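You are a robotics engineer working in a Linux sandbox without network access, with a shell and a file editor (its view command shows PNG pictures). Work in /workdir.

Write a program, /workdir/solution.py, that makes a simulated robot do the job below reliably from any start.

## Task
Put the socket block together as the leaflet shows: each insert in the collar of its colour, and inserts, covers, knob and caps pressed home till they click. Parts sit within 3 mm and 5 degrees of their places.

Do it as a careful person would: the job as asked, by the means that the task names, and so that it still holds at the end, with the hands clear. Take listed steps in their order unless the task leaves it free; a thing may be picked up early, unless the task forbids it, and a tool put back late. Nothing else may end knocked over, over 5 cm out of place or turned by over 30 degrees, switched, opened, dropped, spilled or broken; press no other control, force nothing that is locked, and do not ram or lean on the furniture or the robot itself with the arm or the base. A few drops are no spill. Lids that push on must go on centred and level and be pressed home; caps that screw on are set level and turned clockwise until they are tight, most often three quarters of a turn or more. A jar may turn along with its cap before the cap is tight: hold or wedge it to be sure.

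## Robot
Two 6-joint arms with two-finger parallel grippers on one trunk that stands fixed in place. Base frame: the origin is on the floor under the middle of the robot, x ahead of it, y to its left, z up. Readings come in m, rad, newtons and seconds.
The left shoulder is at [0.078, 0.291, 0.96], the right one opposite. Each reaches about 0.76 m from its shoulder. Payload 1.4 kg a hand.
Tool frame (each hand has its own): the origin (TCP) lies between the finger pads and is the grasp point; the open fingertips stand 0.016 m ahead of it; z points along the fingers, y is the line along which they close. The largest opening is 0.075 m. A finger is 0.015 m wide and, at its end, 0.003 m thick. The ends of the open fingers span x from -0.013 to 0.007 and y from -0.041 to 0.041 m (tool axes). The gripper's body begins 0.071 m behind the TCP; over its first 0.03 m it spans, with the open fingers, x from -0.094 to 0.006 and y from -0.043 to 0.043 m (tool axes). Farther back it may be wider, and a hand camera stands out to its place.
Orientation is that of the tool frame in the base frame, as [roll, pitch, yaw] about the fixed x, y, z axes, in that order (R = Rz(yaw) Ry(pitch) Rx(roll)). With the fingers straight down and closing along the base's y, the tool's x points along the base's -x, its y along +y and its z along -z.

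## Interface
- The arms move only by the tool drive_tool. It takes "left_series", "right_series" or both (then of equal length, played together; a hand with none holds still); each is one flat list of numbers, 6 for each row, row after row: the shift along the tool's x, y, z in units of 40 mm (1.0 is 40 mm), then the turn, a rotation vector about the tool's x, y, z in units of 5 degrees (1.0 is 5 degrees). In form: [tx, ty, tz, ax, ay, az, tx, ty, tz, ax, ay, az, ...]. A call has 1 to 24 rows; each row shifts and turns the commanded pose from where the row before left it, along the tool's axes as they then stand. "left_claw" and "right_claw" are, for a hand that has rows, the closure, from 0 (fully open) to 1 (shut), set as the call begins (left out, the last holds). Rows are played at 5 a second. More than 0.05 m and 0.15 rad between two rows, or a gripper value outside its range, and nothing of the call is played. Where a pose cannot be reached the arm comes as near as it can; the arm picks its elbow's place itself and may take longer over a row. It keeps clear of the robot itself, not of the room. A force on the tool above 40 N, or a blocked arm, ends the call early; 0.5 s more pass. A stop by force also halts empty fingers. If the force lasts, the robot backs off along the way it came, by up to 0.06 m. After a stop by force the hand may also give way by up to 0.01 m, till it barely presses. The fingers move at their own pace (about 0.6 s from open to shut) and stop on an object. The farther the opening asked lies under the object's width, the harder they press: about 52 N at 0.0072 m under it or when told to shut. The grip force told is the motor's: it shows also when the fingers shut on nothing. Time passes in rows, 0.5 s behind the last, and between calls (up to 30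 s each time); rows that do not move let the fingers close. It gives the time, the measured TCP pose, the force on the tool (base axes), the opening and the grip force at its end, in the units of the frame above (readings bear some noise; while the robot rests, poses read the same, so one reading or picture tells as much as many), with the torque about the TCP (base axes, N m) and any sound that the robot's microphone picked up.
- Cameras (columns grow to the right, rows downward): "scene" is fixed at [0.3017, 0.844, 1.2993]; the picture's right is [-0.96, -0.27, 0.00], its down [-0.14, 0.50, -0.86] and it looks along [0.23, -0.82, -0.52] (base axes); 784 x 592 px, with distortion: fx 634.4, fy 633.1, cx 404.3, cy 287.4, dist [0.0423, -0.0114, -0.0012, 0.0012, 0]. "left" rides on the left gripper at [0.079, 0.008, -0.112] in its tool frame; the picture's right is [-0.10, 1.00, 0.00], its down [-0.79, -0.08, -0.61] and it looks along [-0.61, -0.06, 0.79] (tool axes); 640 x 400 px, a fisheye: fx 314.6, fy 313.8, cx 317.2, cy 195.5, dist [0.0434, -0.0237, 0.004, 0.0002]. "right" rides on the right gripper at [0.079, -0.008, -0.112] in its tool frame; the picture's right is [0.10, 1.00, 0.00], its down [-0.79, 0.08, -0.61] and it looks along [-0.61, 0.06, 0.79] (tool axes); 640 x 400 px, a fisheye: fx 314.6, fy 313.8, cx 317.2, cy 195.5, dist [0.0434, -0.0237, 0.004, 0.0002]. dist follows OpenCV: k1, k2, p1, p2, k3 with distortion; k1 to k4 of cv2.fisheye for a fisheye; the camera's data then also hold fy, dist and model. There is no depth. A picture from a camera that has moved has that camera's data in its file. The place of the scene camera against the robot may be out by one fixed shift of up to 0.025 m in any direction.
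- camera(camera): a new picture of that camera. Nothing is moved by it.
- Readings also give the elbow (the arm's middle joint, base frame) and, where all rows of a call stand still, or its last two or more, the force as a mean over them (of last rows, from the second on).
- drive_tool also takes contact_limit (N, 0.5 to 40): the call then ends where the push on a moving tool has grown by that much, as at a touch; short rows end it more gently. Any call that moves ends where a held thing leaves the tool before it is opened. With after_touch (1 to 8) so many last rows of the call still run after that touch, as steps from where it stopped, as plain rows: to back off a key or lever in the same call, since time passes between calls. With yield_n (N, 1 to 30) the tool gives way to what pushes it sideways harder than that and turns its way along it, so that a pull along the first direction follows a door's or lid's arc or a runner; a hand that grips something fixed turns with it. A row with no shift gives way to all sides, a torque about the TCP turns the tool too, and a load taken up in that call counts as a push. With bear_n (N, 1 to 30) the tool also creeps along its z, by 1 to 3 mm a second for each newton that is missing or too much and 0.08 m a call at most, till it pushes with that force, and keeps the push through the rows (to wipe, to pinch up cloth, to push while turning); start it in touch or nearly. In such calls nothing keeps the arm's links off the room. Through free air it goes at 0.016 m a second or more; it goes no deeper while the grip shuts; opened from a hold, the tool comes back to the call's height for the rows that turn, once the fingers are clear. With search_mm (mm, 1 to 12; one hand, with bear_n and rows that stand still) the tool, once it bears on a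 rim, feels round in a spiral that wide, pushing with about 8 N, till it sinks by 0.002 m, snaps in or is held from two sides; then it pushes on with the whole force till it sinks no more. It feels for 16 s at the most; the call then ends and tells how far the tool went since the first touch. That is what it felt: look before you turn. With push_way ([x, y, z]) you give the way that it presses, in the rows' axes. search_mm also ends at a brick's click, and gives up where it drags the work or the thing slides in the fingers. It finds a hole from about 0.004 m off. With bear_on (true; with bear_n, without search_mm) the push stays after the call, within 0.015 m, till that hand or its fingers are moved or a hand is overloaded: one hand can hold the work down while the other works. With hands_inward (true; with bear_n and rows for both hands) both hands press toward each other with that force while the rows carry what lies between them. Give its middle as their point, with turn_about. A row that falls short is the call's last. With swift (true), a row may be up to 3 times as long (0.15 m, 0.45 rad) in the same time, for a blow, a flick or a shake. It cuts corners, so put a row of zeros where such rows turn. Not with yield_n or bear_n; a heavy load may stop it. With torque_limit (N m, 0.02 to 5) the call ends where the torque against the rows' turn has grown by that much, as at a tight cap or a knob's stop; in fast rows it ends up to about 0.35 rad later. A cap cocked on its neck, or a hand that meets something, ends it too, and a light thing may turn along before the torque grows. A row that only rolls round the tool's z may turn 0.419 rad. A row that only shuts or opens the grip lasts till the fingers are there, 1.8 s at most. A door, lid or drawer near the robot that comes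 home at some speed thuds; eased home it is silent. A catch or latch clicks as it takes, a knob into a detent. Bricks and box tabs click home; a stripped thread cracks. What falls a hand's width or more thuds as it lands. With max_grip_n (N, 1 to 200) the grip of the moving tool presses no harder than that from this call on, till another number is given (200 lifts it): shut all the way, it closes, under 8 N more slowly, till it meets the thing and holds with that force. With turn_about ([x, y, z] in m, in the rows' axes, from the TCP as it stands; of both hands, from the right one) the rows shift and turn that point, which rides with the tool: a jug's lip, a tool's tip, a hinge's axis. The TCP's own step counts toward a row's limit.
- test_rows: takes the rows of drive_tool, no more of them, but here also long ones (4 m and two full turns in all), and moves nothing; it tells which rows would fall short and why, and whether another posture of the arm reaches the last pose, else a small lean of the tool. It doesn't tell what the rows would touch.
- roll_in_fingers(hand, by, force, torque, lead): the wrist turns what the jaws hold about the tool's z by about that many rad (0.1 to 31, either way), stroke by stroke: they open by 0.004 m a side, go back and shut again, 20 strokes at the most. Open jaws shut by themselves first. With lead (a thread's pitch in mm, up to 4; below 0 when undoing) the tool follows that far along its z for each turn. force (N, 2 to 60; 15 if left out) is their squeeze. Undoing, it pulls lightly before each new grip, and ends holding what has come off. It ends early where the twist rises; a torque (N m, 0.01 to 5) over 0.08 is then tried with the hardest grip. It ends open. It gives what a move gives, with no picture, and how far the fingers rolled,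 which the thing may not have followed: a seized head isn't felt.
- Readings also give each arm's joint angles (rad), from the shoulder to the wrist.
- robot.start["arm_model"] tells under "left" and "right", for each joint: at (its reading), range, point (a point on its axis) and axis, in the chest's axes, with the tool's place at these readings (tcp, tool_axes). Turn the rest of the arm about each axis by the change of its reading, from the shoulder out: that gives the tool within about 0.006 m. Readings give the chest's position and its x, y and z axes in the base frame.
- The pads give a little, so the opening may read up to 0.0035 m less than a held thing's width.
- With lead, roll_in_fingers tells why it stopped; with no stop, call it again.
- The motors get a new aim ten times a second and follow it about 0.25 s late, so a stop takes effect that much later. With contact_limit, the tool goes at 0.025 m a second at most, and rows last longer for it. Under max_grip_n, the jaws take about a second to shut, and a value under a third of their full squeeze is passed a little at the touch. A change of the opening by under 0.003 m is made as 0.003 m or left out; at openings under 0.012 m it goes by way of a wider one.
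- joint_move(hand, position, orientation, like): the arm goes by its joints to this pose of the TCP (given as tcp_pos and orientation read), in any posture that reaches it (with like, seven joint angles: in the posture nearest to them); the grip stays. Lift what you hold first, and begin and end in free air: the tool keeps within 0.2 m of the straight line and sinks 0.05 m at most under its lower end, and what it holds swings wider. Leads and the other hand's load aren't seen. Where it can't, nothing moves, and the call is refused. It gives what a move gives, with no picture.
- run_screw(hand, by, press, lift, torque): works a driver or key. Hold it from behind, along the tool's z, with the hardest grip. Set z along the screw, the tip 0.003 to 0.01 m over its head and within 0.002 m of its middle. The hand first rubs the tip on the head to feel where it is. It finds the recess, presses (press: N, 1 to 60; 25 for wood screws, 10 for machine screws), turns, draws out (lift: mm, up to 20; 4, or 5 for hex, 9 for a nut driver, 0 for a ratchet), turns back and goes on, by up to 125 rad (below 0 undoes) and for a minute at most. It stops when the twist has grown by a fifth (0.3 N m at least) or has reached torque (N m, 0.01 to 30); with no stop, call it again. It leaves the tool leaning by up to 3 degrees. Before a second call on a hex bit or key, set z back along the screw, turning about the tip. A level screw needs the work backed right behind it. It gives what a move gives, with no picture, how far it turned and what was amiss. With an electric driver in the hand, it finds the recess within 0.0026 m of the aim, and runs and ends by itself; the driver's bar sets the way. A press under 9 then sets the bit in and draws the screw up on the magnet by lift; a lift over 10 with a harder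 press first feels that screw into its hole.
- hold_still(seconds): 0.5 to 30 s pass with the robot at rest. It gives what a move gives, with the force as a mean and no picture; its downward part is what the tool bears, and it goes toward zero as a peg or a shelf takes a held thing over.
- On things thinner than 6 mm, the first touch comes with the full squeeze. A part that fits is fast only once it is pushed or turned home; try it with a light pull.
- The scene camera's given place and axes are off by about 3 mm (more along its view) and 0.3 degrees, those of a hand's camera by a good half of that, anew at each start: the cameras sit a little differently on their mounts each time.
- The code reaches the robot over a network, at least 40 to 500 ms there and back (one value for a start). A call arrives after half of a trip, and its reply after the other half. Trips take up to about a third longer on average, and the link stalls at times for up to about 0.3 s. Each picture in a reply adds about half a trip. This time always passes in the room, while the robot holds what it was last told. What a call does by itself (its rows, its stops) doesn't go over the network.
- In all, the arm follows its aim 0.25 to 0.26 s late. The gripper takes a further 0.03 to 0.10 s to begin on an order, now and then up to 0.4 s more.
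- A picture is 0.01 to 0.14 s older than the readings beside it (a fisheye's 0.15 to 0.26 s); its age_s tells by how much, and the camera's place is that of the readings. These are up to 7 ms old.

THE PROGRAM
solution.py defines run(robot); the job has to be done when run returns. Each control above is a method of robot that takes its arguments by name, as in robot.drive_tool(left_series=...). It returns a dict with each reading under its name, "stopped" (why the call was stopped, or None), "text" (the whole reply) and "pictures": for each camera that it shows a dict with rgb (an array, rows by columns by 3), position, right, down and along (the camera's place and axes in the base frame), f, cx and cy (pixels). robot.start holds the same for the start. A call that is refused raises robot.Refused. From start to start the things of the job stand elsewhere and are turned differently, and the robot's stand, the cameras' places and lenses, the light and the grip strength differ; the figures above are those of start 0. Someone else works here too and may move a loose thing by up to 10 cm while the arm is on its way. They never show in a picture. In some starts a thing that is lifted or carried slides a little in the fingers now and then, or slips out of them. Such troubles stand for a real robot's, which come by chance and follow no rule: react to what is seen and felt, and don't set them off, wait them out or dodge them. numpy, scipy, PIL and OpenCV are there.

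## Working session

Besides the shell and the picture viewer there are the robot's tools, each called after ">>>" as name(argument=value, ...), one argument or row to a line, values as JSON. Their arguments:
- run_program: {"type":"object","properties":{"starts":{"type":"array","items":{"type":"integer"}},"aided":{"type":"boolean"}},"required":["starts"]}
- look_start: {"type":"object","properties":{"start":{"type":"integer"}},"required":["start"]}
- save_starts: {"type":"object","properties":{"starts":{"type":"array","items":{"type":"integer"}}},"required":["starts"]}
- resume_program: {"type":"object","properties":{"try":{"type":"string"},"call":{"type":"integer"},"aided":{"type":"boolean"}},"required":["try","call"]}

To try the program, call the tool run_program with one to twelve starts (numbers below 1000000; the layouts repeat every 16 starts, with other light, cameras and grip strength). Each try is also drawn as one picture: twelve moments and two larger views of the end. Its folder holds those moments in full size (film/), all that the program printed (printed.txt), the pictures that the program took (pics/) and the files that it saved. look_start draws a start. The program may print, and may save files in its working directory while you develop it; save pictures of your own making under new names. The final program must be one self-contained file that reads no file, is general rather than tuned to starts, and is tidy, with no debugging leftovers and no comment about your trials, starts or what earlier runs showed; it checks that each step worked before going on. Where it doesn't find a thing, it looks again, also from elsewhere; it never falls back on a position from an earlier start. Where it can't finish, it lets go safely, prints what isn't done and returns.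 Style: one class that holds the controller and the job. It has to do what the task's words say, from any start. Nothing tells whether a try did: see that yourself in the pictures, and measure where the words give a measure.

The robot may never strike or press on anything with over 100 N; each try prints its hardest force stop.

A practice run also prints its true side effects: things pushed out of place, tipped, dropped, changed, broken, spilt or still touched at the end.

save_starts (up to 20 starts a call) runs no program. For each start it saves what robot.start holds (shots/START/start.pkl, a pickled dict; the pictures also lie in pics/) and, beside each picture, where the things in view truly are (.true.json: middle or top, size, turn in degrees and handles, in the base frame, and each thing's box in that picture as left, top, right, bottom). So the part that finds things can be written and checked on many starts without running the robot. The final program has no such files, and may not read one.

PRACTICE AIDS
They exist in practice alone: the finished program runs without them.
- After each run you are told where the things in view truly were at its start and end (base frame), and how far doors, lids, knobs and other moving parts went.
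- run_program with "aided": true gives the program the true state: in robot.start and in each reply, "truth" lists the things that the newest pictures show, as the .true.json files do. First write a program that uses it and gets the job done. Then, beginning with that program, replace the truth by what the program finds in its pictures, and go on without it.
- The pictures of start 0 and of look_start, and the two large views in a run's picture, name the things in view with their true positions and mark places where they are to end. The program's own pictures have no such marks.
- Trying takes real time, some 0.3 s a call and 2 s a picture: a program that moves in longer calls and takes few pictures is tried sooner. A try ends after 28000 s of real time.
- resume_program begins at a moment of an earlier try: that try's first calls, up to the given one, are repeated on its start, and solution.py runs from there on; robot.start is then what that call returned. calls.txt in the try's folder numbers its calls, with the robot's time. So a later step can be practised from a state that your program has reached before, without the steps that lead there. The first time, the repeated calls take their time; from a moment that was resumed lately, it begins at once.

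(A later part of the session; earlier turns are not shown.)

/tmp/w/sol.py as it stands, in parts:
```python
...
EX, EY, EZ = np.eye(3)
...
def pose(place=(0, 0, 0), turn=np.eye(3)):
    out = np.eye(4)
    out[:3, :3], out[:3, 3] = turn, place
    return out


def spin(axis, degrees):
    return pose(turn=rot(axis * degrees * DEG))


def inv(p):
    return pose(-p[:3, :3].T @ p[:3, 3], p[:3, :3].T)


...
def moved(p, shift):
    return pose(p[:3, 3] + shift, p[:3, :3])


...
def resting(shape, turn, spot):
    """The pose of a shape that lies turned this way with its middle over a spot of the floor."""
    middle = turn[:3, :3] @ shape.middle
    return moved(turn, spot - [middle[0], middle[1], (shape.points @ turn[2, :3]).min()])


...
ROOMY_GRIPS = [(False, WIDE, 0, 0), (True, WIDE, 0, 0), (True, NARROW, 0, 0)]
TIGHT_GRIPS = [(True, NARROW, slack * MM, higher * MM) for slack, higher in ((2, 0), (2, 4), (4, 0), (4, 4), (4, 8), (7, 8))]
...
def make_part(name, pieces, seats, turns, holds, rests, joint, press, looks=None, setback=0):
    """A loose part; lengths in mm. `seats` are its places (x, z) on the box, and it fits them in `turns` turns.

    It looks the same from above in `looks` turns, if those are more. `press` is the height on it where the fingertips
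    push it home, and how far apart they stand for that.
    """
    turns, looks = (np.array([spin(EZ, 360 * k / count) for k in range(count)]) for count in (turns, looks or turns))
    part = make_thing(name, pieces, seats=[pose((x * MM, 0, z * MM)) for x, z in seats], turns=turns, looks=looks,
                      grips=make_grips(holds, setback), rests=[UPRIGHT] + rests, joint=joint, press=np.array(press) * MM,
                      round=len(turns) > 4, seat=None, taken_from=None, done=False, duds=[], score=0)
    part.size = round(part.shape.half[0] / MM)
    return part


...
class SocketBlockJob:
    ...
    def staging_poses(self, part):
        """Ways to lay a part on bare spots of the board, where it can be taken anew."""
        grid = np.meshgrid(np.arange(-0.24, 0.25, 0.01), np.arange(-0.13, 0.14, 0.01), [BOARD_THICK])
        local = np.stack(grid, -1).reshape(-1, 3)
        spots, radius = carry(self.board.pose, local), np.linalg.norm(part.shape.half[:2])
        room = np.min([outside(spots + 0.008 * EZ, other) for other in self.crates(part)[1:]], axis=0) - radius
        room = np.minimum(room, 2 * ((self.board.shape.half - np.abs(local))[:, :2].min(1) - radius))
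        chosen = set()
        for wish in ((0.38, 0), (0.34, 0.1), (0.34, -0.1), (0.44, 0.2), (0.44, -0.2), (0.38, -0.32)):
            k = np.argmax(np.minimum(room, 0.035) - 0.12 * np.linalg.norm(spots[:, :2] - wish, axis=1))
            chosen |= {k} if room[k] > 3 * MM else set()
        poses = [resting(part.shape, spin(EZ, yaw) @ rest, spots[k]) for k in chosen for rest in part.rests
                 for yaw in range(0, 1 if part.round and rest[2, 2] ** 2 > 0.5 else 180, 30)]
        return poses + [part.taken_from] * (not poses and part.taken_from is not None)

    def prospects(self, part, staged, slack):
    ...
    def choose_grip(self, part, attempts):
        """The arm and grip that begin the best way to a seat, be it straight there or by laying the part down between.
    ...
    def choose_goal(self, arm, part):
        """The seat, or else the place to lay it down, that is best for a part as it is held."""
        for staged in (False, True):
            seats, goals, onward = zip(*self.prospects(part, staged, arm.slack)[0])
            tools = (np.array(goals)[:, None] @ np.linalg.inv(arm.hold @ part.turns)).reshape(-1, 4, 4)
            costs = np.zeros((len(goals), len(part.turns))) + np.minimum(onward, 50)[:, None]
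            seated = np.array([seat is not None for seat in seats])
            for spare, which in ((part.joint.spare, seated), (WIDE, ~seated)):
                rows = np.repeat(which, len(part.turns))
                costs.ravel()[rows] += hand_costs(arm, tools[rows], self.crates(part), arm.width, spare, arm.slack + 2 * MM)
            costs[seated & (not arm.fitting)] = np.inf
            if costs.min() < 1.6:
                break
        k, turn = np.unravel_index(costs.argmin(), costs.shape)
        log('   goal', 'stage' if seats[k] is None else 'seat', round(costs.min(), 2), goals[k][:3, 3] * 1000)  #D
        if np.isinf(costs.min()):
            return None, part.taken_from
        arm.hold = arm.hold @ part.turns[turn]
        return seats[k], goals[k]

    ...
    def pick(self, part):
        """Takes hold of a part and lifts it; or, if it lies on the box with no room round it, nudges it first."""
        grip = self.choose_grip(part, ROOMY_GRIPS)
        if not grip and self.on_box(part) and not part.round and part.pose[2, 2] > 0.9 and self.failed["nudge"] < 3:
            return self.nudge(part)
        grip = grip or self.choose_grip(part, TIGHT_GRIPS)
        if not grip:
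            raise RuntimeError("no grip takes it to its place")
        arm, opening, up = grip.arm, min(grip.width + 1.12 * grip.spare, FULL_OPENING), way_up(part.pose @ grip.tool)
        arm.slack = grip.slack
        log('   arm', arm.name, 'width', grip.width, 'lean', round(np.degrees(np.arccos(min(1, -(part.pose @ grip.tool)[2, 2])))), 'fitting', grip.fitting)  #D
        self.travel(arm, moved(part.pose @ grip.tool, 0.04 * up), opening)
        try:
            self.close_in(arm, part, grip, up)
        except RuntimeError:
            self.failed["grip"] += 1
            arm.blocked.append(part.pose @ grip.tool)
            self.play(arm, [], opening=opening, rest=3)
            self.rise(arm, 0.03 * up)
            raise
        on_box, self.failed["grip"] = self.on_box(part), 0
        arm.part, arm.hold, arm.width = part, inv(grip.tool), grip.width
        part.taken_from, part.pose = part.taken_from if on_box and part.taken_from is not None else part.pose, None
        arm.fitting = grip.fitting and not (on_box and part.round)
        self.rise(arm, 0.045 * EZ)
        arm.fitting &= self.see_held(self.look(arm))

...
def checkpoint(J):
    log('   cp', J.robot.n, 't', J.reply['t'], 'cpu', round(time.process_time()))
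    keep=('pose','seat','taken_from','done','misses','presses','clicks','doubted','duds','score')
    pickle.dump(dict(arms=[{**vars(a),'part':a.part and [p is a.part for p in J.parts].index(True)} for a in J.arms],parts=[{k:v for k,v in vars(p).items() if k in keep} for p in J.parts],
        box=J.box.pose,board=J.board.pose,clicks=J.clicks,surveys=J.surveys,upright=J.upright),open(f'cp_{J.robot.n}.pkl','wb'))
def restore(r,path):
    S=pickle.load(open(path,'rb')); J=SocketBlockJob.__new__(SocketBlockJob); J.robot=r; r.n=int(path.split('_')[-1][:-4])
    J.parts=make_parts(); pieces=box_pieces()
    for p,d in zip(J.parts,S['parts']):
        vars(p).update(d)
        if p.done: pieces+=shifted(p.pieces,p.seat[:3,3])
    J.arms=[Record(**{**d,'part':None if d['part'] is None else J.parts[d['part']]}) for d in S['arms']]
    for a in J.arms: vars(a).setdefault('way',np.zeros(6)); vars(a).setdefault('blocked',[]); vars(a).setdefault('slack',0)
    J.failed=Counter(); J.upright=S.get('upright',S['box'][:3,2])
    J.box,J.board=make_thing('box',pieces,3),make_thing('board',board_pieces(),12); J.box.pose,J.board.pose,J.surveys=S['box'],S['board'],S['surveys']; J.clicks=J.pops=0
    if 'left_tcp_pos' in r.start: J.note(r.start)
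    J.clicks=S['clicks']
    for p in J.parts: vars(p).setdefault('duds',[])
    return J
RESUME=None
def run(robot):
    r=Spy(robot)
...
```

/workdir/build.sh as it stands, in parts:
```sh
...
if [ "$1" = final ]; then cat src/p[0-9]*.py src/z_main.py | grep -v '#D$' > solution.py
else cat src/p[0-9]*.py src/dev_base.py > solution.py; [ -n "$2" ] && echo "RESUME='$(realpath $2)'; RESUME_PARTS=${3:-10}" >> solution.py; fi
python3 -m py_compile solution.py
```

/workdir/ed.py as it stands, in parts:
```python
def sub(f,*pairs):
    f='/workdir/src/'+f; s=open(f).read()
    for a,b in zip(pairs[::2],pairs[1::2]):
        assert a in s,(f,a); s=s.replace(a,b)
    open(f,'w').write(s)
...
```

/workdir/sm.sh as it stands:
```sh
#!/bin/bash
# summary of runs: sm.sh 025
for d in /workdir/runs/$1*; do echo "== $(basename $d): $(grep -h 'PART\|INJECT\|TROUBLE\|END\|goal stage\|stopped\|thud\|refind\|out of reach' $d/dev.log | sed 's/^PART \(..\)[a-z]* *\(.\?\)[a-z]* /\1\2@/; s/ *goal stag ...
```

View /workdir/v/s.png

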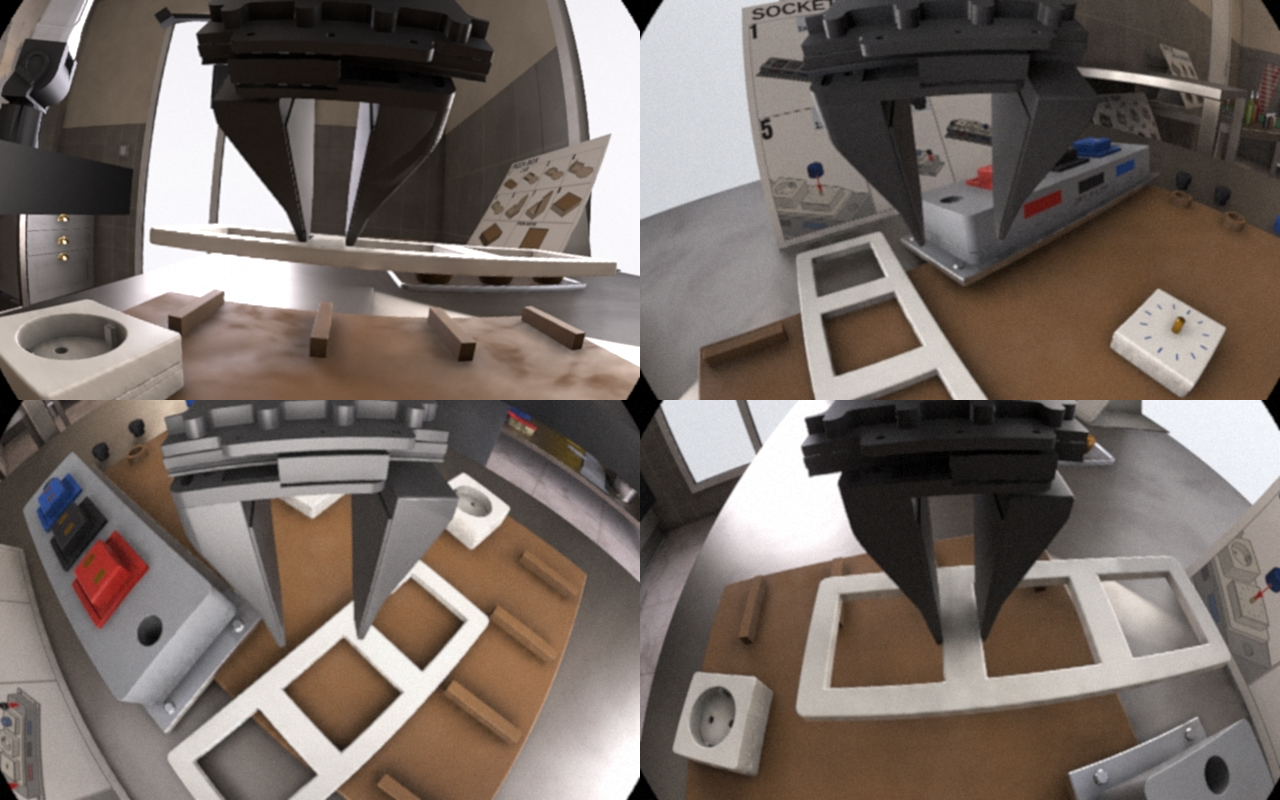

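```bash
cd /workdir && cat > /tmp/e.py <<'EOF'
from ed import *
sub('p5_plan.py','seat=None, taken_from=None, done=False','seat=None, places=[], done=False')
sub('p70_work.py',
'''"""Ways to lay a part on bare spots of the board, where it can be taken anew."""''',
'''"""Ways to lay a part on bare spots of the board, where it can be taken anew; with none, where it has lain."""''',
'''        poses = [resting(part.shape, spin(EZ, yaw) @ rest, spots[k]) for k in chosen for rest in part.rests
                 for yaw in range(0, 1 if part.round and rest[2, 2] ** 2 > 0.5 else 180, 30)]
        return poses + [part.taken_from] * (not poses and part.taken_from is not None)
''',
'''        return [resting(part.shape, spin(EZ, yaw) @ rest, spots[k]) for k in chosen for rest in part.rests
                for yaw in range(0, 1 if part.round and rest[2, 2] ** 2 > 0.5 else 180, 30)] or part.places
''',
'return None, part.taken_from','return None, part.places[-1]',
'''        part.taken_from, part.pose = part.taken_from if on_box and part.taken_from is not None else part.pose, None
''',
'''        part.places, part.pose = part.places if on_box and part.places else part.places + [part.pose], None
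''')
sub('dev_base.py',"'taken_from',","'places',",
"    for p in J.parts: vars(p).setdefault('duds',[])\n","    for p in J.parts:\n        vars(p).setdefault('duds',[])\n        if vars(p).get('taken_from') is not None: p.places=[p.taken_from]\n")
EOF
PYTHONPATH=. python3 /tmp/e.py; grep -n taken_from src/*.py | cut -c1-100;  ./build.sh dev && cp solution.py /tmp/w/sol.py && cd /tmp/w && cat > t.py <<'EOF'
import sol
from sol import *
sol.log=lambda *a: print('     ',*a)
for cp in ('052_start107/cp_249','052_start155/cp_196'):
    r=Record(start={}); J=restore(r,f'/workdir/runs/{cp}.pkl'); part=J.parts[3]; part.places=part.places+[part.pose]
    p=pose((0.574,0.140,0.752))@spin(EZ,-6); J.failed['direct way']=2
    for k in range(4):
        part.pose=p
        g=J.choose_grip(part,ROOMY_GRIPS) or J.choose_grip(part,TIGHT_GRIPS)
        print(g.arm.name, round(np.degrees(np.arccos(min(1,-(p@g.tool)[2,2])))))
        a=g.arm; a.part,a.hold,a.width,a.fitting,a.slack=part,inv(g.tool),g.width,g.fitting,g.slack
        part.places,part.pose=part.places+[p],None
        seat,p=J.choose_goal(a,part); a.part=None
        if seat is not None: break
        J.failed['direct way']+=1; p=moved(p,[0.002,0.002,0])
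EOF
python3 t.py
```

```text
src/dev_base.py:57:        if vars(p).get('taken_from') is not None: p.places=[p.taken_from]
      plan frame 0.33 0.33 4.35 0.006 0.002 0.0
left 5
         goal stage 4.02 [484.0 224.3 762.6]
      plan frame 0.09 2.3 2.74 0.016 0.002 0
right 55
         goal seat 0.45 [618.3 -80.0 799.6]
      plan frame 0.37 0.37 3.43 0.016 0.0 0
left 5
         goal stage 3.05 [482.2 229.6 763.1]
      plan frame 0.04 1.54 2.02 0.016 0.002 0
right 54
         goal seat 0.48 [620.8 -79.8 798.8]
```

>>> run_program(
  starts=[171,187,203,147,163,108,109,110,111,112,113,114],
  aided=true,
)

```text
start 171: the program ran to its end; ended at 989 s after 513 calls; force stops 0; side effects: none; picture: runs/053_start171/film.png
truly, at the start (base frame, m): wall box middle [0.608, -0.078, 0.775], turned -87.0 degrees; cover frame middle [0.481, 0.23, 0.765], turned 0.0 degrees; switch insert middle [0.454, 0.107, 0.773], turned -90.0 degrees; socket insert middle [0.535, 0.13, 0.773], turned -37.0 degrees; timer insert middle [0.477, -0.129, 0.773], turned 30.0 degrees; switch cover middle [0.317, 0.03, 0.757], turned 99.0 degrees; socket cover middle [0.369, 0.138, 0.762], turned 170.0 degrees; timer cover middle [0.438, 0.013, 0.764], turned 89.0 degrees; timer knob middle [0.379, -0.283, 0.748], turned 26.0 degrees; blanking cap middle [0.478, -0.286, 0.751], turned 2.0 degrees; blanking cap middle [0.54, -0.286, 0.751], turned -96.0 degrees; tart middle [0.566, 0.433, 0.754], turned 147.0 degrees; tart middle [0.566, 0.516, 0.754], turned 90.0 degrees; brown parts board middle [0.47, 0.022, 0.751], turned -90.0 degrees; pizza box left front ear middle [0.531, 0.664, 0.741], turned to -0.0 degrees (shut 90.0, open 0.0); tart middle [0.65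, 0.432, 0.754], turned -99.0 degrees
truly, at the end (base frame, m): wall box middle [0.611, -0.078, 0.775], turned -88.0 degrees; cover frame middle [0.616, -0.079, 0.799], turned 92.0 degrees; switch cover middle [0.615, -0.007, 0.811], turned 91.0 degrees; socket cover middle [0.618, -0.078, 0.813], turned 92.0 degrees; timer cover middle [0.621, -0.149, 0.814], turned 92.0 degrees; timer knob middle [0.623, -0.149, 0.825], turned 1.0 degrees; blanking cap middle [0.61, 0.051, 0.798], turned 87.0 degrees; blanking cap middle [0.619, -0.207, 0.796], turned -59.0 degrees; tart middle [0.566, 0.433, 0.754], turned 147.0 degrees; tart middle [0.566, 0.516, 0.754], turned 90.0 degrees; tart middle [0.65, 0.432, 0.754], turned -99.0 degrees; tart middle [0.65, 0.515, 0.754], turned -156.0 degrees; baking tray middle [0.65, 0.474, 0.744], turned 90.0 degrees
truly, parts that move: pizza box left front ear turns from 90 (shut) to 0 (open) degrees: -0 at the start, -0 to -0 on the way, -0 at the end

start 187: the program ran to its end; ended at 937 s after 460 calls; force stops 0; side effects: none; picture: runs/053_start187/film.png
truly, at the start (base frame, m): wall box middle [0.608, -0.078, 0.775], turned -87.0 degrees; cover frame middle [0.481, 0.23, 0.765], turned 0.0 degrees; switch insert middle [0.454, 0.107, 0.773], turned -90.0 degrees; socket insert middle [0.535, 0.13, 0.773], turned -37.0 degrees; timer insert middle [0.477, -0.129, 0.773], turned 30.0 degrees; switch cover middle [0.317, 0.03, 0.757], turned 99.0 degrees; socket cover middle [0.369, 0.138, 0.762], turned 170.0 degrees; timer cover middle [0.438, 0.013, 0.764], turned 89.0 degrees; timer knob middle [0.379, -0.283, 0.748], turned 26.0 degrees; blanking cap middle [0.478, -0.286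, 0.751], turned 2.0 degrees; blanking cap middle [0.54, -0.286, 0.751], turned -96.0 degrees; brown parts board middle [0.47, 0.022, 0.751], turned -90.0 degrees; tart middle [0.566, 0.433, 0.754], turned 147.0 degrees; tart middle [0.566, 0.516, 0.754], turned 90.0 degrees; pizza box left front ear middle [0.531, 0.664, 0.741], turned to -0.0 degrees (shut 90.0, open 0.0); tart middle [0.65, 0.433, 0.754], turned -99.0 degrees
truly, at the end (base frame, m): wall box middle [0.607, -0.078, 0.775], turned -87.0 degrees; cover frame middle [0.61, -0.077, 0.8], turned 93.0 degrees; switch cover middle [0.608, -0.006, 0.812], turned 93.0 degrees; socket cover middle [0.612, -0.078, 0.814], turned 93.0 degrees; timer cover middle [0.616, -0.148, 0.815], turned 93.0 degrees; timer knob middle [0.617, -0.148, 0.826], turned 6.0 degrees; blanking cap middle [0.617, -0.206, 0.797], turned 23.0 degrees; blanking cap middle [0.603, 0.051, 0.798], turned -104.0 degrees; tart middle [0.566, 0.433, 0.754], turned 147.0 degrees; tart middle [0.566, 0.516, 0.754], turned 90.0 degrees; pizza box left front ear middle [0.531, 0.664, 0.741], turned to -0.0 degrees (shut 90.0, open 0.0); tart middle [0.65, 0.433, 0.754], turned -99.0 degrees; tart middle [0.65, 0.516, 0.754], turned -156.0 degrees; baking tray middle [0.65, 0.474, 0.744], turned 90.0 degrees
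truly, parts that move: pizza box left front ear turns from 90 (shut) to 0 (open) degrees: -0 at the start, -0 to -0 on the way, -0 at the end

start 203: the program ran to its end; ended at 1133 s after 597 calls; force stops 0; side effects: none; picture: runs/053_start203/film.png
truly, at the start (base frame, m): wall box middle [0.608, -0.078, 0.775], turned -87.0 degrees; cover frame middle [0.481, 0.23, 0.765], turned 0.0 degrees; switch insert middle [0.454, 0.107, 0.773], turned -90.0 degrees; socket insert middle [0.535, 0.13, 0.773], turned -37.0 degrees; timer insert middle [0.477, -0.129, 0.773], turned 30.0 degrees; switch cover middle [0.317, 0.03, 0.757], turned 99.0 degrees; socket cover middle [0.369, 0.138, 0.762], turned 170.0 degrees; timer cover middle [0.438, 0.013, 0.764], turned 89.0 degrees; timer knob middle [0.379, -0.283, 0.748], turned 26.0 degrees; blanking cap middle [0.478, -0.286, 0.751], turned 2.0 degrees; blanking cap middle [0.54, -0.286, 0.751], turned -96.0 degrees; brown parts board middle [0.47, 0.022, 0.751], turned -90.0 degrees; tart middle [0.566, 0.433, 0.754], turned 147.0 degrees; tart middle [0.566, 0.516, 0.754], turned 90.0 degrees; pizza box left front ear middle [0.531, 0.664, 0.741], turned to -0.0 degrees (shut 90.0, open 0.0); tart middle [0.65, 0.433, 0.754], turned -99.0 degrees
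truly, at the end (base frame, m): wall box middle [0.619, -0.077, 0.773], turned -90.0 degrees; cover frame middle [0.623, -0.077, 0.798], turned -90.0 degrees; switch cover middle [0.625, -0.005, 0.809], turned -90.0 degrees; socket cover middle [0.626, -0.077, 0.812], turned -91.0 degrees; timer cover middle [0.626, -0.148, 0.813], turned 90.0 degrees; timer knob middle [0.628, -0.148, 0.824], turned -12.0 degrees; blanking cap middle [0.623, 0.052, 0.795], turned -178.0 degrees; blanking cap middle [0.623, -0.205, 0.796], turned -76.0 degrees; tart middle [0.566, 0.433, 0.754], turned 147.0 degrees; tart middle [0.566, 0.516, 0.754], turned 90.0 degrees; pizza box left front ear middle [0.531, 0.664, 0.741], turned to -0.0 degrees (shut 90.0, open 0.0); tart middle [0.65, 0.433, 0.754], turned -99.0 degrees; tart middle [0.65, 0.516, 0.754], turned -156.0 degrees; baking tray middle [0.65, 0.474, 0.744], turned 90.0 degrees
truly, parts that move: pizza box left front ear turns from 90 (shut) to 0 (open) degrees: -0 at the start, -0 to -0 on the way, -0 at the end

start 147: the program ran to its end; ended at 1254 s after 584 calls; force stops 0; side effects: none; picture: runs/053_start147/film.png
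truly, at the start (base frame, m): wall box middle [0.642, -0.029, 0.777], turned -78.0 degrees; cover frame middle [0.492, 0.247, 0.765], turned 7.0 degrees; switch insert middle [0.48, 0.122, 0.773], turned -83.0 degrees; socket insert middle [0.345, -0.183, 0.76], turned 104.0 degrees; timer insert middle [0.386, -0.086, 0.773], turned 123.0 degrees; switch cover middle [0.395, 0.005, 0.76], turned 49.0 degrees; socket cover middle [0.361, 0.103, 0.762], turned 6.0 degrees; timer cover middle [0.536, -0.338, 0.752], turned 160.0 degrees; timer knob middle [0.438, -0.22, 0.76], turned -163.0 degrees; blanking cap middle [0.466, -0.111, 0.763], turned -8.0 degrees; blanking cap middle [0.487, -0.029, 0.763], turned -120.0 degrees; brown parts board middle [0.505, 0.039, 0.751], turned -83.0 degrees
truly, at the end (base frame, m): wall box middle [0.643, -0.029, 0.776], turned -78.0 degrees; cover frame middle [0.646, -0.028, 0.801], turned 102.0 degrees; switch insert middle [0.63, 0.041, 0.792], turned -79.0 degrees; switch cover middle [0.633, 0.041, 0.814], turned 101.0 degrees; socket cover middle [0.647, -0.028, 0.815], turned -78.0 degrees; timer cover middle [0.662, -0.098, 0.816], turned 102.0 degrees; timer knob middle [0.663, -0.098, 0.827], turned -148.0 degrees; blanking cap middle [0.619, 0.098, 0.799], turned -42.0 degrees; blanking cap middle [0.671, -0.155, 0.798], turned -119.0 degrees; tart middle [0.616, 0.466, 0.754], turned 90.0 degrees; tart middle [0.616, 0.383, 0.754], turned 147.0 degrees; pizza box left front ear middle [0.581, 0.614, 0.741], turned to -0.0 degrees (shut 90.0, open 0.0)
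truly, parts that move: pizza box left front ear turns from 90 (shut) to 0 (open) degrees: -0 at the start, -0 to -0 on the way, -0 at the end
A catch has sprung and could not be pressed home again.

start 163: the program ran to its end; ended at 1077 s after 497 calls; force stops 0; side effects: none; picture: runs/053_start163/film.png
truly, at the start (base frame, m): wall box middle [0.642, -0.029, 0.777], turned -78.0 degrees; cover frame middle [0.493, 0.247, 0.765], turned 7.0 degrees; switch insert middle [0.48, 0.122, 0.773], turned -83.0 degrees; socket insert middle [0.345, -0.184, 0.76], turned 104.0 degrees; timer insert middle [0.386, -0.086, 0.773], turned 123.0 degrees; switch cover middle [0.395, 0.005, 0.76], turned 49.0 degrees; socket cover middle [0.361, 0.103, 0.762], turned 6.0 degrees; timer cover middle [0.536, -0.338, 0.752], turned 160.0 degrees; timer knob middle [0.438, -0.22, 0.76], turned -163.0 degrees; blanking cap middle [0.466, -0.111, 0.763], turned -8.0 degrees; blanking cap middle [0.487, -0.03, 0.763], turned -120.0 degrees; brown parts board middle [0.505, 0.039, 0.751], turned -83.0 degrees
truly, at the end (base frame, m): wall box middle [0.641, -0.03, 0.777], turned -77.0 degrees; cover frame middle [0.644, -0.029, 0.802], turned 103.0 degrees; switch cover middle [0.63, 0.04, 0.815], turned 103.0 degrees; socket cover middle [0.645, -0.03, 0.817], turned -78.0 degrees; timer cover middle [0.661, -0.099, 0.817], turned 102.0 degrees; timer knob middle [0.662, -0.099, 0.828], turned 180.0 degrees; blanking cap middle [0.616, 0.096, 0.802], turned -37.0 degrees; blanking cap middle [0.672, -0.155, 0.797], turned -79.0 degrees; tart middle [0.616, 0.466, 0.754], turned 90.0 degrees; tart middle [0.616, 0.383, 0.754], turned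 147.0 degrees; pizza box left front ear middle [0.581, 0.614, 0.741], turned to -0.0 degrees (shut 90.0, open 0.0)
truly, parts that move: pizza box left front ear turns from 90 (shut) to 0 (open) degrees: -0 at the start, -0 to -0 on the way, -0 at the end

start 108: the program ran to its end; ended at 979 s after 422 calls; force stops 0; side effects: none; picture: runs/053_start108/film.png
truly, at the start (base frame, m): wall box middle [0.477, -0.039, 0.777], turned -90.0 degrees; cover frame middle [0.415, 0.184, 0.765], turned 0.0 degrees; switch insert middle [0.389, 0.049, 0.773], turned -90.0 degrees; socket insert middle [0.378, -0.329, 0.761], turned -56.0 degrees; timer insert middle [0.369, -0.026, 0.773], turned -20.0 degrees; switch cover middle [0.281, -0.022, 0.76], turned 26.0 degrees; socket cover middle [0.25, 0.065, 0.759], turned 104.0 degrees; timer cover middle [0.512, -0.287, 0.761], turned -71.0 degrees; timer knob middle [0.284, -0.262, 0.76], turned -142.0 degrees; blanking cap middle [0.335, -0.211, 0.763], turned -72.0 degrees; blanking cap middle [0.272, -0.215, 0.763], turned -105.0 degrees; brown parts board middle [0.403, -0.024, 0.751], turned -90.0 degrees
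truly, at the end (base frame, m): wall box middle [0.477, -0.039, 0.777], turned -90.0 degrees; cover frame middle [0.477, -0.038, 0.802], turned 90.0 degrees; switch cover middle [0.477, 0.033, 0.814], turned 90.0 degrees; socket cover middle [0.477, -0.039, 0.817], turned 90.0 degrees; timer cover middle [0.477, -0.11, 0.818], turned 90.0 degrees; timer knob middle [0.477, -0.11, 0.829], turned 71.0 degrees; blanking cap middle [0.477, 0.09, 0.8], turned -103.0 degrees; blanking cap middle [0.477, -0.167, 0.801], turned -114.0 degrees
truly, parts that move: pizza box left front ear turns from 90 (shut) to 0 (open) degrees: -0 at the start, -0 to -0 on the way, -0 at the end; pizza box inner wall turns from 90 (shut) to 0 (open) degrees: 0 at the start, 0 to 0 on the way, 0 at the end; pizza box front wall turns from 90 (shut) to 0 (open) degrees: -0 at the start, -0 to -0 on the way, -0 at the end

start 109: the program ran to its end; ended at 801 s after 415 calls; force stops 0; side effects: none; picture: runs/053_start109/film.png
truly, at the start (base frame, m): wall box middle [0.527, -0.027, 0.777], turned -91.0 degrees; cover frame middle [0.468, 0.197, 0.765], turned -1.0 degrees; switch insert middle [0.439, 0.075, 0.773], turned -91.0 degrees; socket insert middle [0.428, -0.043, 0.773], turned -114.0 degrees; timer insert middle [0.296, -0.106, 0.769], turned 2.0 degrees; switch cover middle [0.324, -0.017, 0.76], turned -95.0 degrees; socket cover middle [0.356, 0.081, 0.762], turned -91.0 degrees; timer cover middle [0.547, -0.249, 0.764], turned -67.0 degrees; timer knob middle [0.321, -0.204, 0.76], turned -171.0 degrees; blanking cap middle [0.332, -0.3, 0.752], turned 96.0 degrees; blanking cap middle [0.417, -0.343, 0.751], turned 38.0 degrees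; brown parts board middle [0.453, -0.01, 0.751], turned -91.0 degrees
truly, at the end (base frame, m): wall box middle [0.526, -0.027, 0.777], turned -91.0 degrees; cover frame middle [0.526, -0.026, 0.802], turned 89.0 degrees; switch cover middle [0.528, 0.045, 0.814], turned -91.0 degrees; socket cover middle [0.527, -0.027, 0.817], turned -91.0 degrees; timer cover middle [0.525, -0.098, 0.818], turned -91.0 degrees; timer knob middle [0.525, -0.098, 0.829], turned 163.0 degrees; blanking cap middle [0.528, 0.102, 0.8], turned 54.0 degrees; blanking cap middle [0.524, -0.155, 0.801], turned 100.0 degrees; tart middle [0.516, 0.466, 0.754], turned 90.0 degrees; tart middle [0.516, 0.383, 0.754], turned 147.0 degrees; pizza box left front ear middle [0.481, 0.614, 0.741], turned to -0.0 degrees (shut 90.0, open 0.0); tart middle [0.6, 0.465, 0.754], turned -156.0 degrees; tart middle [0.6, 0.382, 0.754], turned -99.0 degrees; baking tray middle [0.6, 0.424, 0.744], turned 90.0 degrees; pizza box inner wall middle [0.6, 0.565, 0.741], turned to 0.0 degrees (shut 90.0, open 0.0); pizza box left side middle [0.481, 0.74, 0.741], turned to 0.0 degrees (shut 90.0, open 0.0)
truly, parts that move: pizza box left front ear turns from 90 (shut) to 0 (open) degrees: -0 at the start, -0 to -0 on the way, -0 at the end; pizza box inner wall turns from 90 (shut) to 0 (open) degrees: 0 at the start, 0 to 0 on the way, 0 at the end; pizza box left side turns from 90 (shut) to 0 (open) degrees: 0 at the start, 0 to 0 on the way, 0 at the end

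start 110: the program ran to its end; ended at 858 s after 416 calls; force stops 0; side effects: none; picture: runs/053_start110/film.png
truly, at the start (base frame, m): wall box middle [0.566, 0.128, 0.777], turned -97.0 degrees; cover frame middle [0.532, 0.357, 0.765], turned -7.0 degrees; switch insert middle [0.49, 0.239, 0.773], turned -97.0 degrees; socket insert middle [0.598, -0.08, 0.773], turned 40.0 degrees; timer insert middle [0.369, 0.07, 0.773], turned -151.0 degrees; switch cover middle [0.357, 0.173, 0.76], turned -177.0 degrees; socket cover middle [0.378, 0.271, 0.762], turned -89.0 degrees; timer cover middle [0.446, -0.003, 0.764], turned -30.0 degrees; timer knob middle [0.393, -0.072, 0.76], turned 45.0 degrees; blanking cap middle [0.46, -0.111, 0.751], turned -67.0 degrees; blanking cap middle [0.45, 0.127, 0.763], turned 152.0 degrees; brown parts board middle [0.494, 0.153, 0.751], turned -97.0 degrees; tart middle [0.566, 0.483, 0.754], turned 147.0 degrees
truly, at the end (base frame, m): wall box middle [0.565, 0.128, 0.777], turned -97.0 degrees; cover frame middle [0.565, 0.128, 0.802], turned -97.0 degrees; switch cover middle [0.574, 0.199, 0.814], turned -97.0 degrees; socket cover middle [0.565, 0.128, 0.817], turned -97.0 degrees; timer cover middle [0.556, 0.058, 0.818], turned -97.0 degrees; timer knob middle [0.556, 0.058, 0.829], turned 27.0 degrees; blanking cap middle [0.549, 0.001, 0.801], turned -104.0 degrees; blanking cap middle [0.581, 0.256, 0.801], turned 106.0 degrees; tart middle [0.566, 0.483, 0.754], turned 147.0 degrees; tart middle [0.566, 0.566, 0.754], turned 90.0 degrees; brown parts board middle [0.494, 0.153, 0.751], turned -97.0 degrees; tart middle [0.65, 0.482, 0.754], turned -99.0 degrees; baking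 tray middle [0.65, 0.524, 0.744], turned 90.0 degrees
truly, parts that move: pizza box left front ear turns from 90 (shut) to 0 (open) degrees: -0 at the start, -0 to -0 on the way, -0 at the end

start 111: the program ran to its end; ended at 1049 s after 496 calls; force stops 0; side effects: none; picture: runs/053_start111/film.png
truly, at the start (base frame, m): wall box middle [0.584, 0.095, 0.777], turned -90.0 degrees; cover frame middle [0.522, 0.318, 0.765], turned 0.0 degrees; switch insert middle [0.483, -0.058, 0.773], turned 14.0 degrees; socket insert middle [0.447, -0.173, 0.761], turned -37.0 degrees; timer insert middle [0.495, 0.11, 0.773], turned -90.0 degrees; switch cover middle [0.361, 0.165, 0.758], turned 165.0 degrees; socket cover middle [0.507, 0.412, 0.75], turned -17.0 degrees; timer cover middle [0.446, 0.021, 0.764], turned -20.0 degrees; timer knob middle [0.319, -0.138, 0.748], turned -68.0 degrees; blanking cap middle [0.425, -0.043, 0.763], turned 0.0 degrees; blanking cap middle [0.686, -0.135, 0.751], turned 17.0 degrees; brown parts board middle [0.51, 0.11, 0.751], turned -90.0 degrees
truly, at the end (base frame, m): wall box middle [0.583, 0.095, 0.777], turned -90.0 degrees; cover frame middle [0.583, 0.096, 0.802], turned -90.0 degrees; switch cover middle [0.583, 0.167, 0.814], turned -90.0 degrees; socket cover middle [0.583, 0.095, 0.817], turned -90.0 degrees; timer cover middle [0.583, 0.024, 0.818], turned 90.0 degrees; timer knob middle [0.583, 0.024, 0.829], turned 171.0 degrees; blanking cap middle [0.584, 0.224, 0.801], turned -6.0 degrees; blanking cap middle [0.583, -0.034, 0.8], turned 71.0 degrees; tart middle [0.616, 0.533, 0.754], turned 147.0 degrees; tart middle [0.616, 0.616, 0.754], turned 90.0 degrees

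start 112: the program ran to its end; ended at 770 s after 423 calls; force stops 0; side effects: none; picture: runs/053_start112/film.png
truly, at the start (base frame, m): wall box middle [0.596, 0.132, 0.777], turned -98.0 degrees; cover frame middle [0.565, 0.361, 0.765], turned -8.0 degrees; switch insert middle [0.521, 0.243, 0.773], turned -98.0 degrees; socket insert middle [0.38, 0.08, 0.773], turned 39.0 degrees; timer insert middle [0.383, -0.1, 0.768], turned -52.0 degrees; switch cover middle [0.452, 0.175, 0.76], turned 153.0 degrees; socket cover middle [0.401, 0.275, 0.762], turned -139.0 degrees; timer cover middle [0.499, -0.197, 0.752], turned -166.0 degrees; timer knob middle [0.601, -0.094, 0.76], turned -136.0 degrees; blanking cap middle [0.622, -0.183, 0.751], turned -112.0 degrees; blanking cap middle [0.413, -0.042, 0.763], turned 59.0 degrees; brown parts board middle [0.525, 0.157, 0.751], turned -98.0 degrees
truly, at the end (base frame, m): wall box middle [0.596, 0.132, 0.777], turned -98.0 degrees; cover frame middle [0.596, 0.132, 0.802], turned -98.0 degrees; switch cover middle [0.605, 0.203, 0.814], turned 82.0 degrees; socket cover middle [0.596, 0.132, 0.817], turned -98.0 degrees; timer cover middle [0.586, 0.062, 0.818], turned -98.0 degrees; timer knob middle [0.586, 0.062, 0.829], turned -157.0 degrees; blanking cap middle [0.613, 0.26, 0.8], turned 146.0 degrees; blanking cap middle [0.579, 0.004, 0.8], turned 54.0 degrees; tart middle [0.616, 0.533, 0.754], turned 147.0 degrees; tart middle [0.616, 0.616, 0.754], turned 90.0 degrees; brown parts board middle [0.525, 0.157, 0.751], turned -98.0 degrees

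start 113: the program ran to its end; ended at 1378 s after 530 calls; force stops 0; side effects: none; picture: runs/053_start113/film.png
truly, at the start (base frame, m): wall box middle [0.611, 0.056, 0.777], turned -89.0 degrees; cover frame middle [0.545, 0.278, 0.765], turned 1.0 degrees; switch insert middle [0.514, 0.133, 0.773], turned -68.0 degrees; socket insert middle [0.357, -0.03, 0.76], turned -106.0 degrees; timer insert middle [0.465, -0.035, 0.773], turned 115.0 degrees; switch cover middle [0.415, 0.076, 0.76], turned 48.0 degrees; socket cover middle [0.437, 0.158, 0.762], turned -89.0 degrees; timer cover middle [0.439, -0.21, 0.759], turned -135.0 degrees; timer knob middle [0.554, -0.232, 0.748], turned -115.0 degrees; blanking cap middle [0.525, -0.045, 0.763], turned -171.0 degrees; blanking cap middle [0.64, -0.154, 0.763], turned -61.0 degrees; brown parts board middle [0.536, 0.07, 0.751], turned -89.0 degrees
truly, at the end (base frame, m): wall box middle [0.61, 0.056, 0.777], turned -89.0 degrees; cover frame middle [0.61, 0.057, 0.802], turned 91.0 degrees; timer insert middle [0.611, -0.015, 0.793], turned 91.0 degrees; switch cover middle [0.609, 0.127, 0.814], turned 91.0 degrees; socket cover middle [0.61, 0.056, 0.817], turned -89.0 degrees; timer cover middle [0.442, -0.098, 0.776], turned -119.0 degrees; timer knob middle [0.554, -0.232, 0.748], turned -115.0 degrees; blanking cap middle [0.466, -0.117, 0.763], turned 166.0 degrees; blanking cap middle [0.64, -0.154, 0.763], turned -61.0 degrees; tart middle [0.616, 0.483, 0.754], turned 147.0 degrees; tart middle [0.616, 0.566, 0.754], turned 90.0 degrees
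Stopped, as no hand gets near enough to look. Not put on: timer cover, knob, cap, cap

start 114: the program ran to its end; ended at 980 s after 457 calls; force stops 0; side effects: none; picture: runs/053_start114/film.png
truly, at the start (base frame, m): wall box middle [0.58, -0.054, 0.777], turned -88.0 degrees; cover frame middle [0.488, 0.211, 0.765], turned -1.0 degrees; switch insert middle [0.428, 0.105, 0.773], turned 114.0 degrees; socket insert middle [0.382, -0.278, 0.761], turned 149.0 degrees; timer insert middle [0.427, 0.304, 0.761], turned -161.0 degrees; switch cover middle [0.376, 0.004, 0.76], turned -91.0 degrees; socket cover middle [0.332, 0.121, 0.762], turned 104.0 degrees; timer cover middle [0.337, -0.087, 0.764], turned -113.0 degrees; timer knob middle [0.434, 0.01, 0.76], turned -6.0 degrees; blanking cap middle [0.485, -0.23, 0.763], turned 59.0 degrees; blanking cap middle [0.29, -0.204, 0.751], turned -75.0 degrees; brown parts board middle [0.474, 0.003, 0.751], turned -91.0 degrees
truly, at the end (base frame, m): wall box middle [0.58, -0.054, 0.777], turned -88.0 degrees; cover frame middle [0.58, -0.054, 0.802], turned 92.0 degrees; switch cover middle [0.577, 0.016, 0.814], turned -88.0 degrees; socket cover middle [0.58, -0.055, 0.817], turned 93.0 degrees; timer cover middle [0.583, -0.125, 0.818], turned -88.0 degrees; timer knob middle [0.583, -0.125, 0.829], turned -10.0 degrees; blanking cap middle [0.585, -0.183, 0.801], turned 119.0 degrees; blanking cap middle [0.574, 0.075, 0.801], turned 56.0 degrees; tart middle [0.566, 0.433, 0.754], turned 147.0 degrees; tart middle [0.65, 0.432, 0.754], turned -99.0 degrees; tart middle [0.65, 0.515, 0.754], turned -156.0 degrees; baking tray middle [0.65, 0.474, 0.744], turned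 90.0 degrees
truly, parts that move: pizza box left front ear turns from 90 (shut) to 0 (open) degrees: -0 at the start, -0 to -0 on the way, -0 at the end
```

```bash
cd /workdir; ./sm.sh 053 | cut -c1-900
```

```text
== 053_start108: soi@28 swi@65 tii@102 fr@140 soc@165 stage swc@223 tic@261 !it would not go in 298 kn@322 ca@356 ca@388 END [] 422 979.0  
== 053_start109: soi@28 swi@63 tii@100 !it was not where it had been 109 fr@145 soc@171 swc@206 tic@241 !it would not go in 276 kn@299 ca@331 ca@362 stage END [] 415 801.1  
== 053_start110: soi@28 stage swi@89 tii@125 fr@162 soc@203 swc@238 tic@274 kn@317 ca@350 ca@382 END [] 416 857.4  
== 053_start111: soi@28 !it was not where it had been 36 stage swi@91 tii@127 fr@163 soc@185 swc@222 tic@258 !it would not go in 292 stage kn@335 stage ca@389 stage stage ca@463 END [] 496 1048.5  
== 053_start112: soi@28 swi@65 tii@100 stage 112 ['the held thing left the tool; the  !it slipped out of the fingers 115 fr@155 soc@180 swc@215 tic@249 stage kn@305 ca@339 ca@371 stage END [] 423 769.5  
== 053_start113: soi@28 !it was not where it had been 124 stage !it was not where it had been 156 stage swi@275 tii@312    refind box 0.83 [ 4.3 -3.3  5.9] !the box was not where it had been 327 fr@352 soc@375 swc@409 tic@446    refind box 0.78 [ 3.6 -3.9  6.1] !the box was not where it had been 461    refind box 0.78 [2.6 2.0 3.4] !the box was not where it had been 465 !it would not go in 489 stage !no hand gets near enough to look 529 !no hand gets near enough to look 529 !no hand gets near enough to look 529 !no hand gets near enough to look 529 !no hand gets near enough to look 529 !no hand gets near enough to look 529 !no hand gets near enough to look 529 !no hand gets near enough to look 529 !no hand gets near enough to look 529 !no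 hand gets near enough to look 529 END ['timer cover', 'knob', 'cap', 'cap'  Stopped, as no hand gets near enough to look. Not put on: timer cover, knob
== 053_start114: soi@28 swi@65 tii@102 stage fr@158 soc@185 swc@222 tic@259 !it would not go in 295 stage kn@336 ca@369 stage ca@424 END [] 457 979.5  
== 053_start147: soi@28 stage swi@81 tii@117 fr@154 !it has shifted in the fingers 169 stage soc@209 stage 261 ['heard: snap', 'the arm was blocked swc@264 301 ['the arm was blocked (hand on somet !it did not click 304 317 ['the arm was blocked (hand on somet !it did not click 320 MEND switch cover 5 1 369 ['the arm was blocked (hand on somet MEND socket cover 5 1 383 ['the arm was blocked (hand on somet MEND timer insert 5 1 396 ['the arm was blocked (hand on somet tic@399 !it would not go in 434 stage kn@475 ca@507 ca@539 !it was not where it had been 552 END [] 584 1254.3  A catch has sprung and could not be pressed home again.
== 053_start163: soi@28 stage swi@82 stage tii@140 fr@177 187 ['the held thing left the tool; the  !it slipped out of the fingers 190 !it has shifted in the fingers 212 stage soc@252 swc@286 tic@321 !it has shifted in the fingers 347 stage kn@389 ca@430 ca@463 END [] 497 1076.4  
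== 053_start171: soi@28 !it was not where it had been 36 stage swi@133 tii@170 fr@205 !the fingers missed it 216 !the fingers missed it 226 !the fingers missed it 237 !the fingers missed it 247 soc@273 swc@308 stage tic@363 kn@397 ca@430 ca@462 stage END [] 513 989.4  
== 053_start187: soi@28 stage stage swi@105 tii@141 fr@177    refind box 0.46 [-8.8  1.6 -1.8]    refind box 0.46 [-2.7 19.0 -8.9]    refind box 0.77 [-3.5  0.7 -1.1] !the box was not where it had been 211 soc@216 swc@250 stage tic@303 kn@337 ca@370 stage ca@419 END [] 460 936.8  
== 053_start203: soi@28 swi@68 tii@105 fr@141 !it would not go in 189 stage soc@240 stage swc@295 stage 348 ['the arm was blocked (hand on somet !it did not click 351 362 ['heard: snap', 'the arm was blocked tic@365 !it would not go in 398 stage !it would not go in 440 stage kn@481 ca@513 ca@544 stage END [] 597 1132.6  
```

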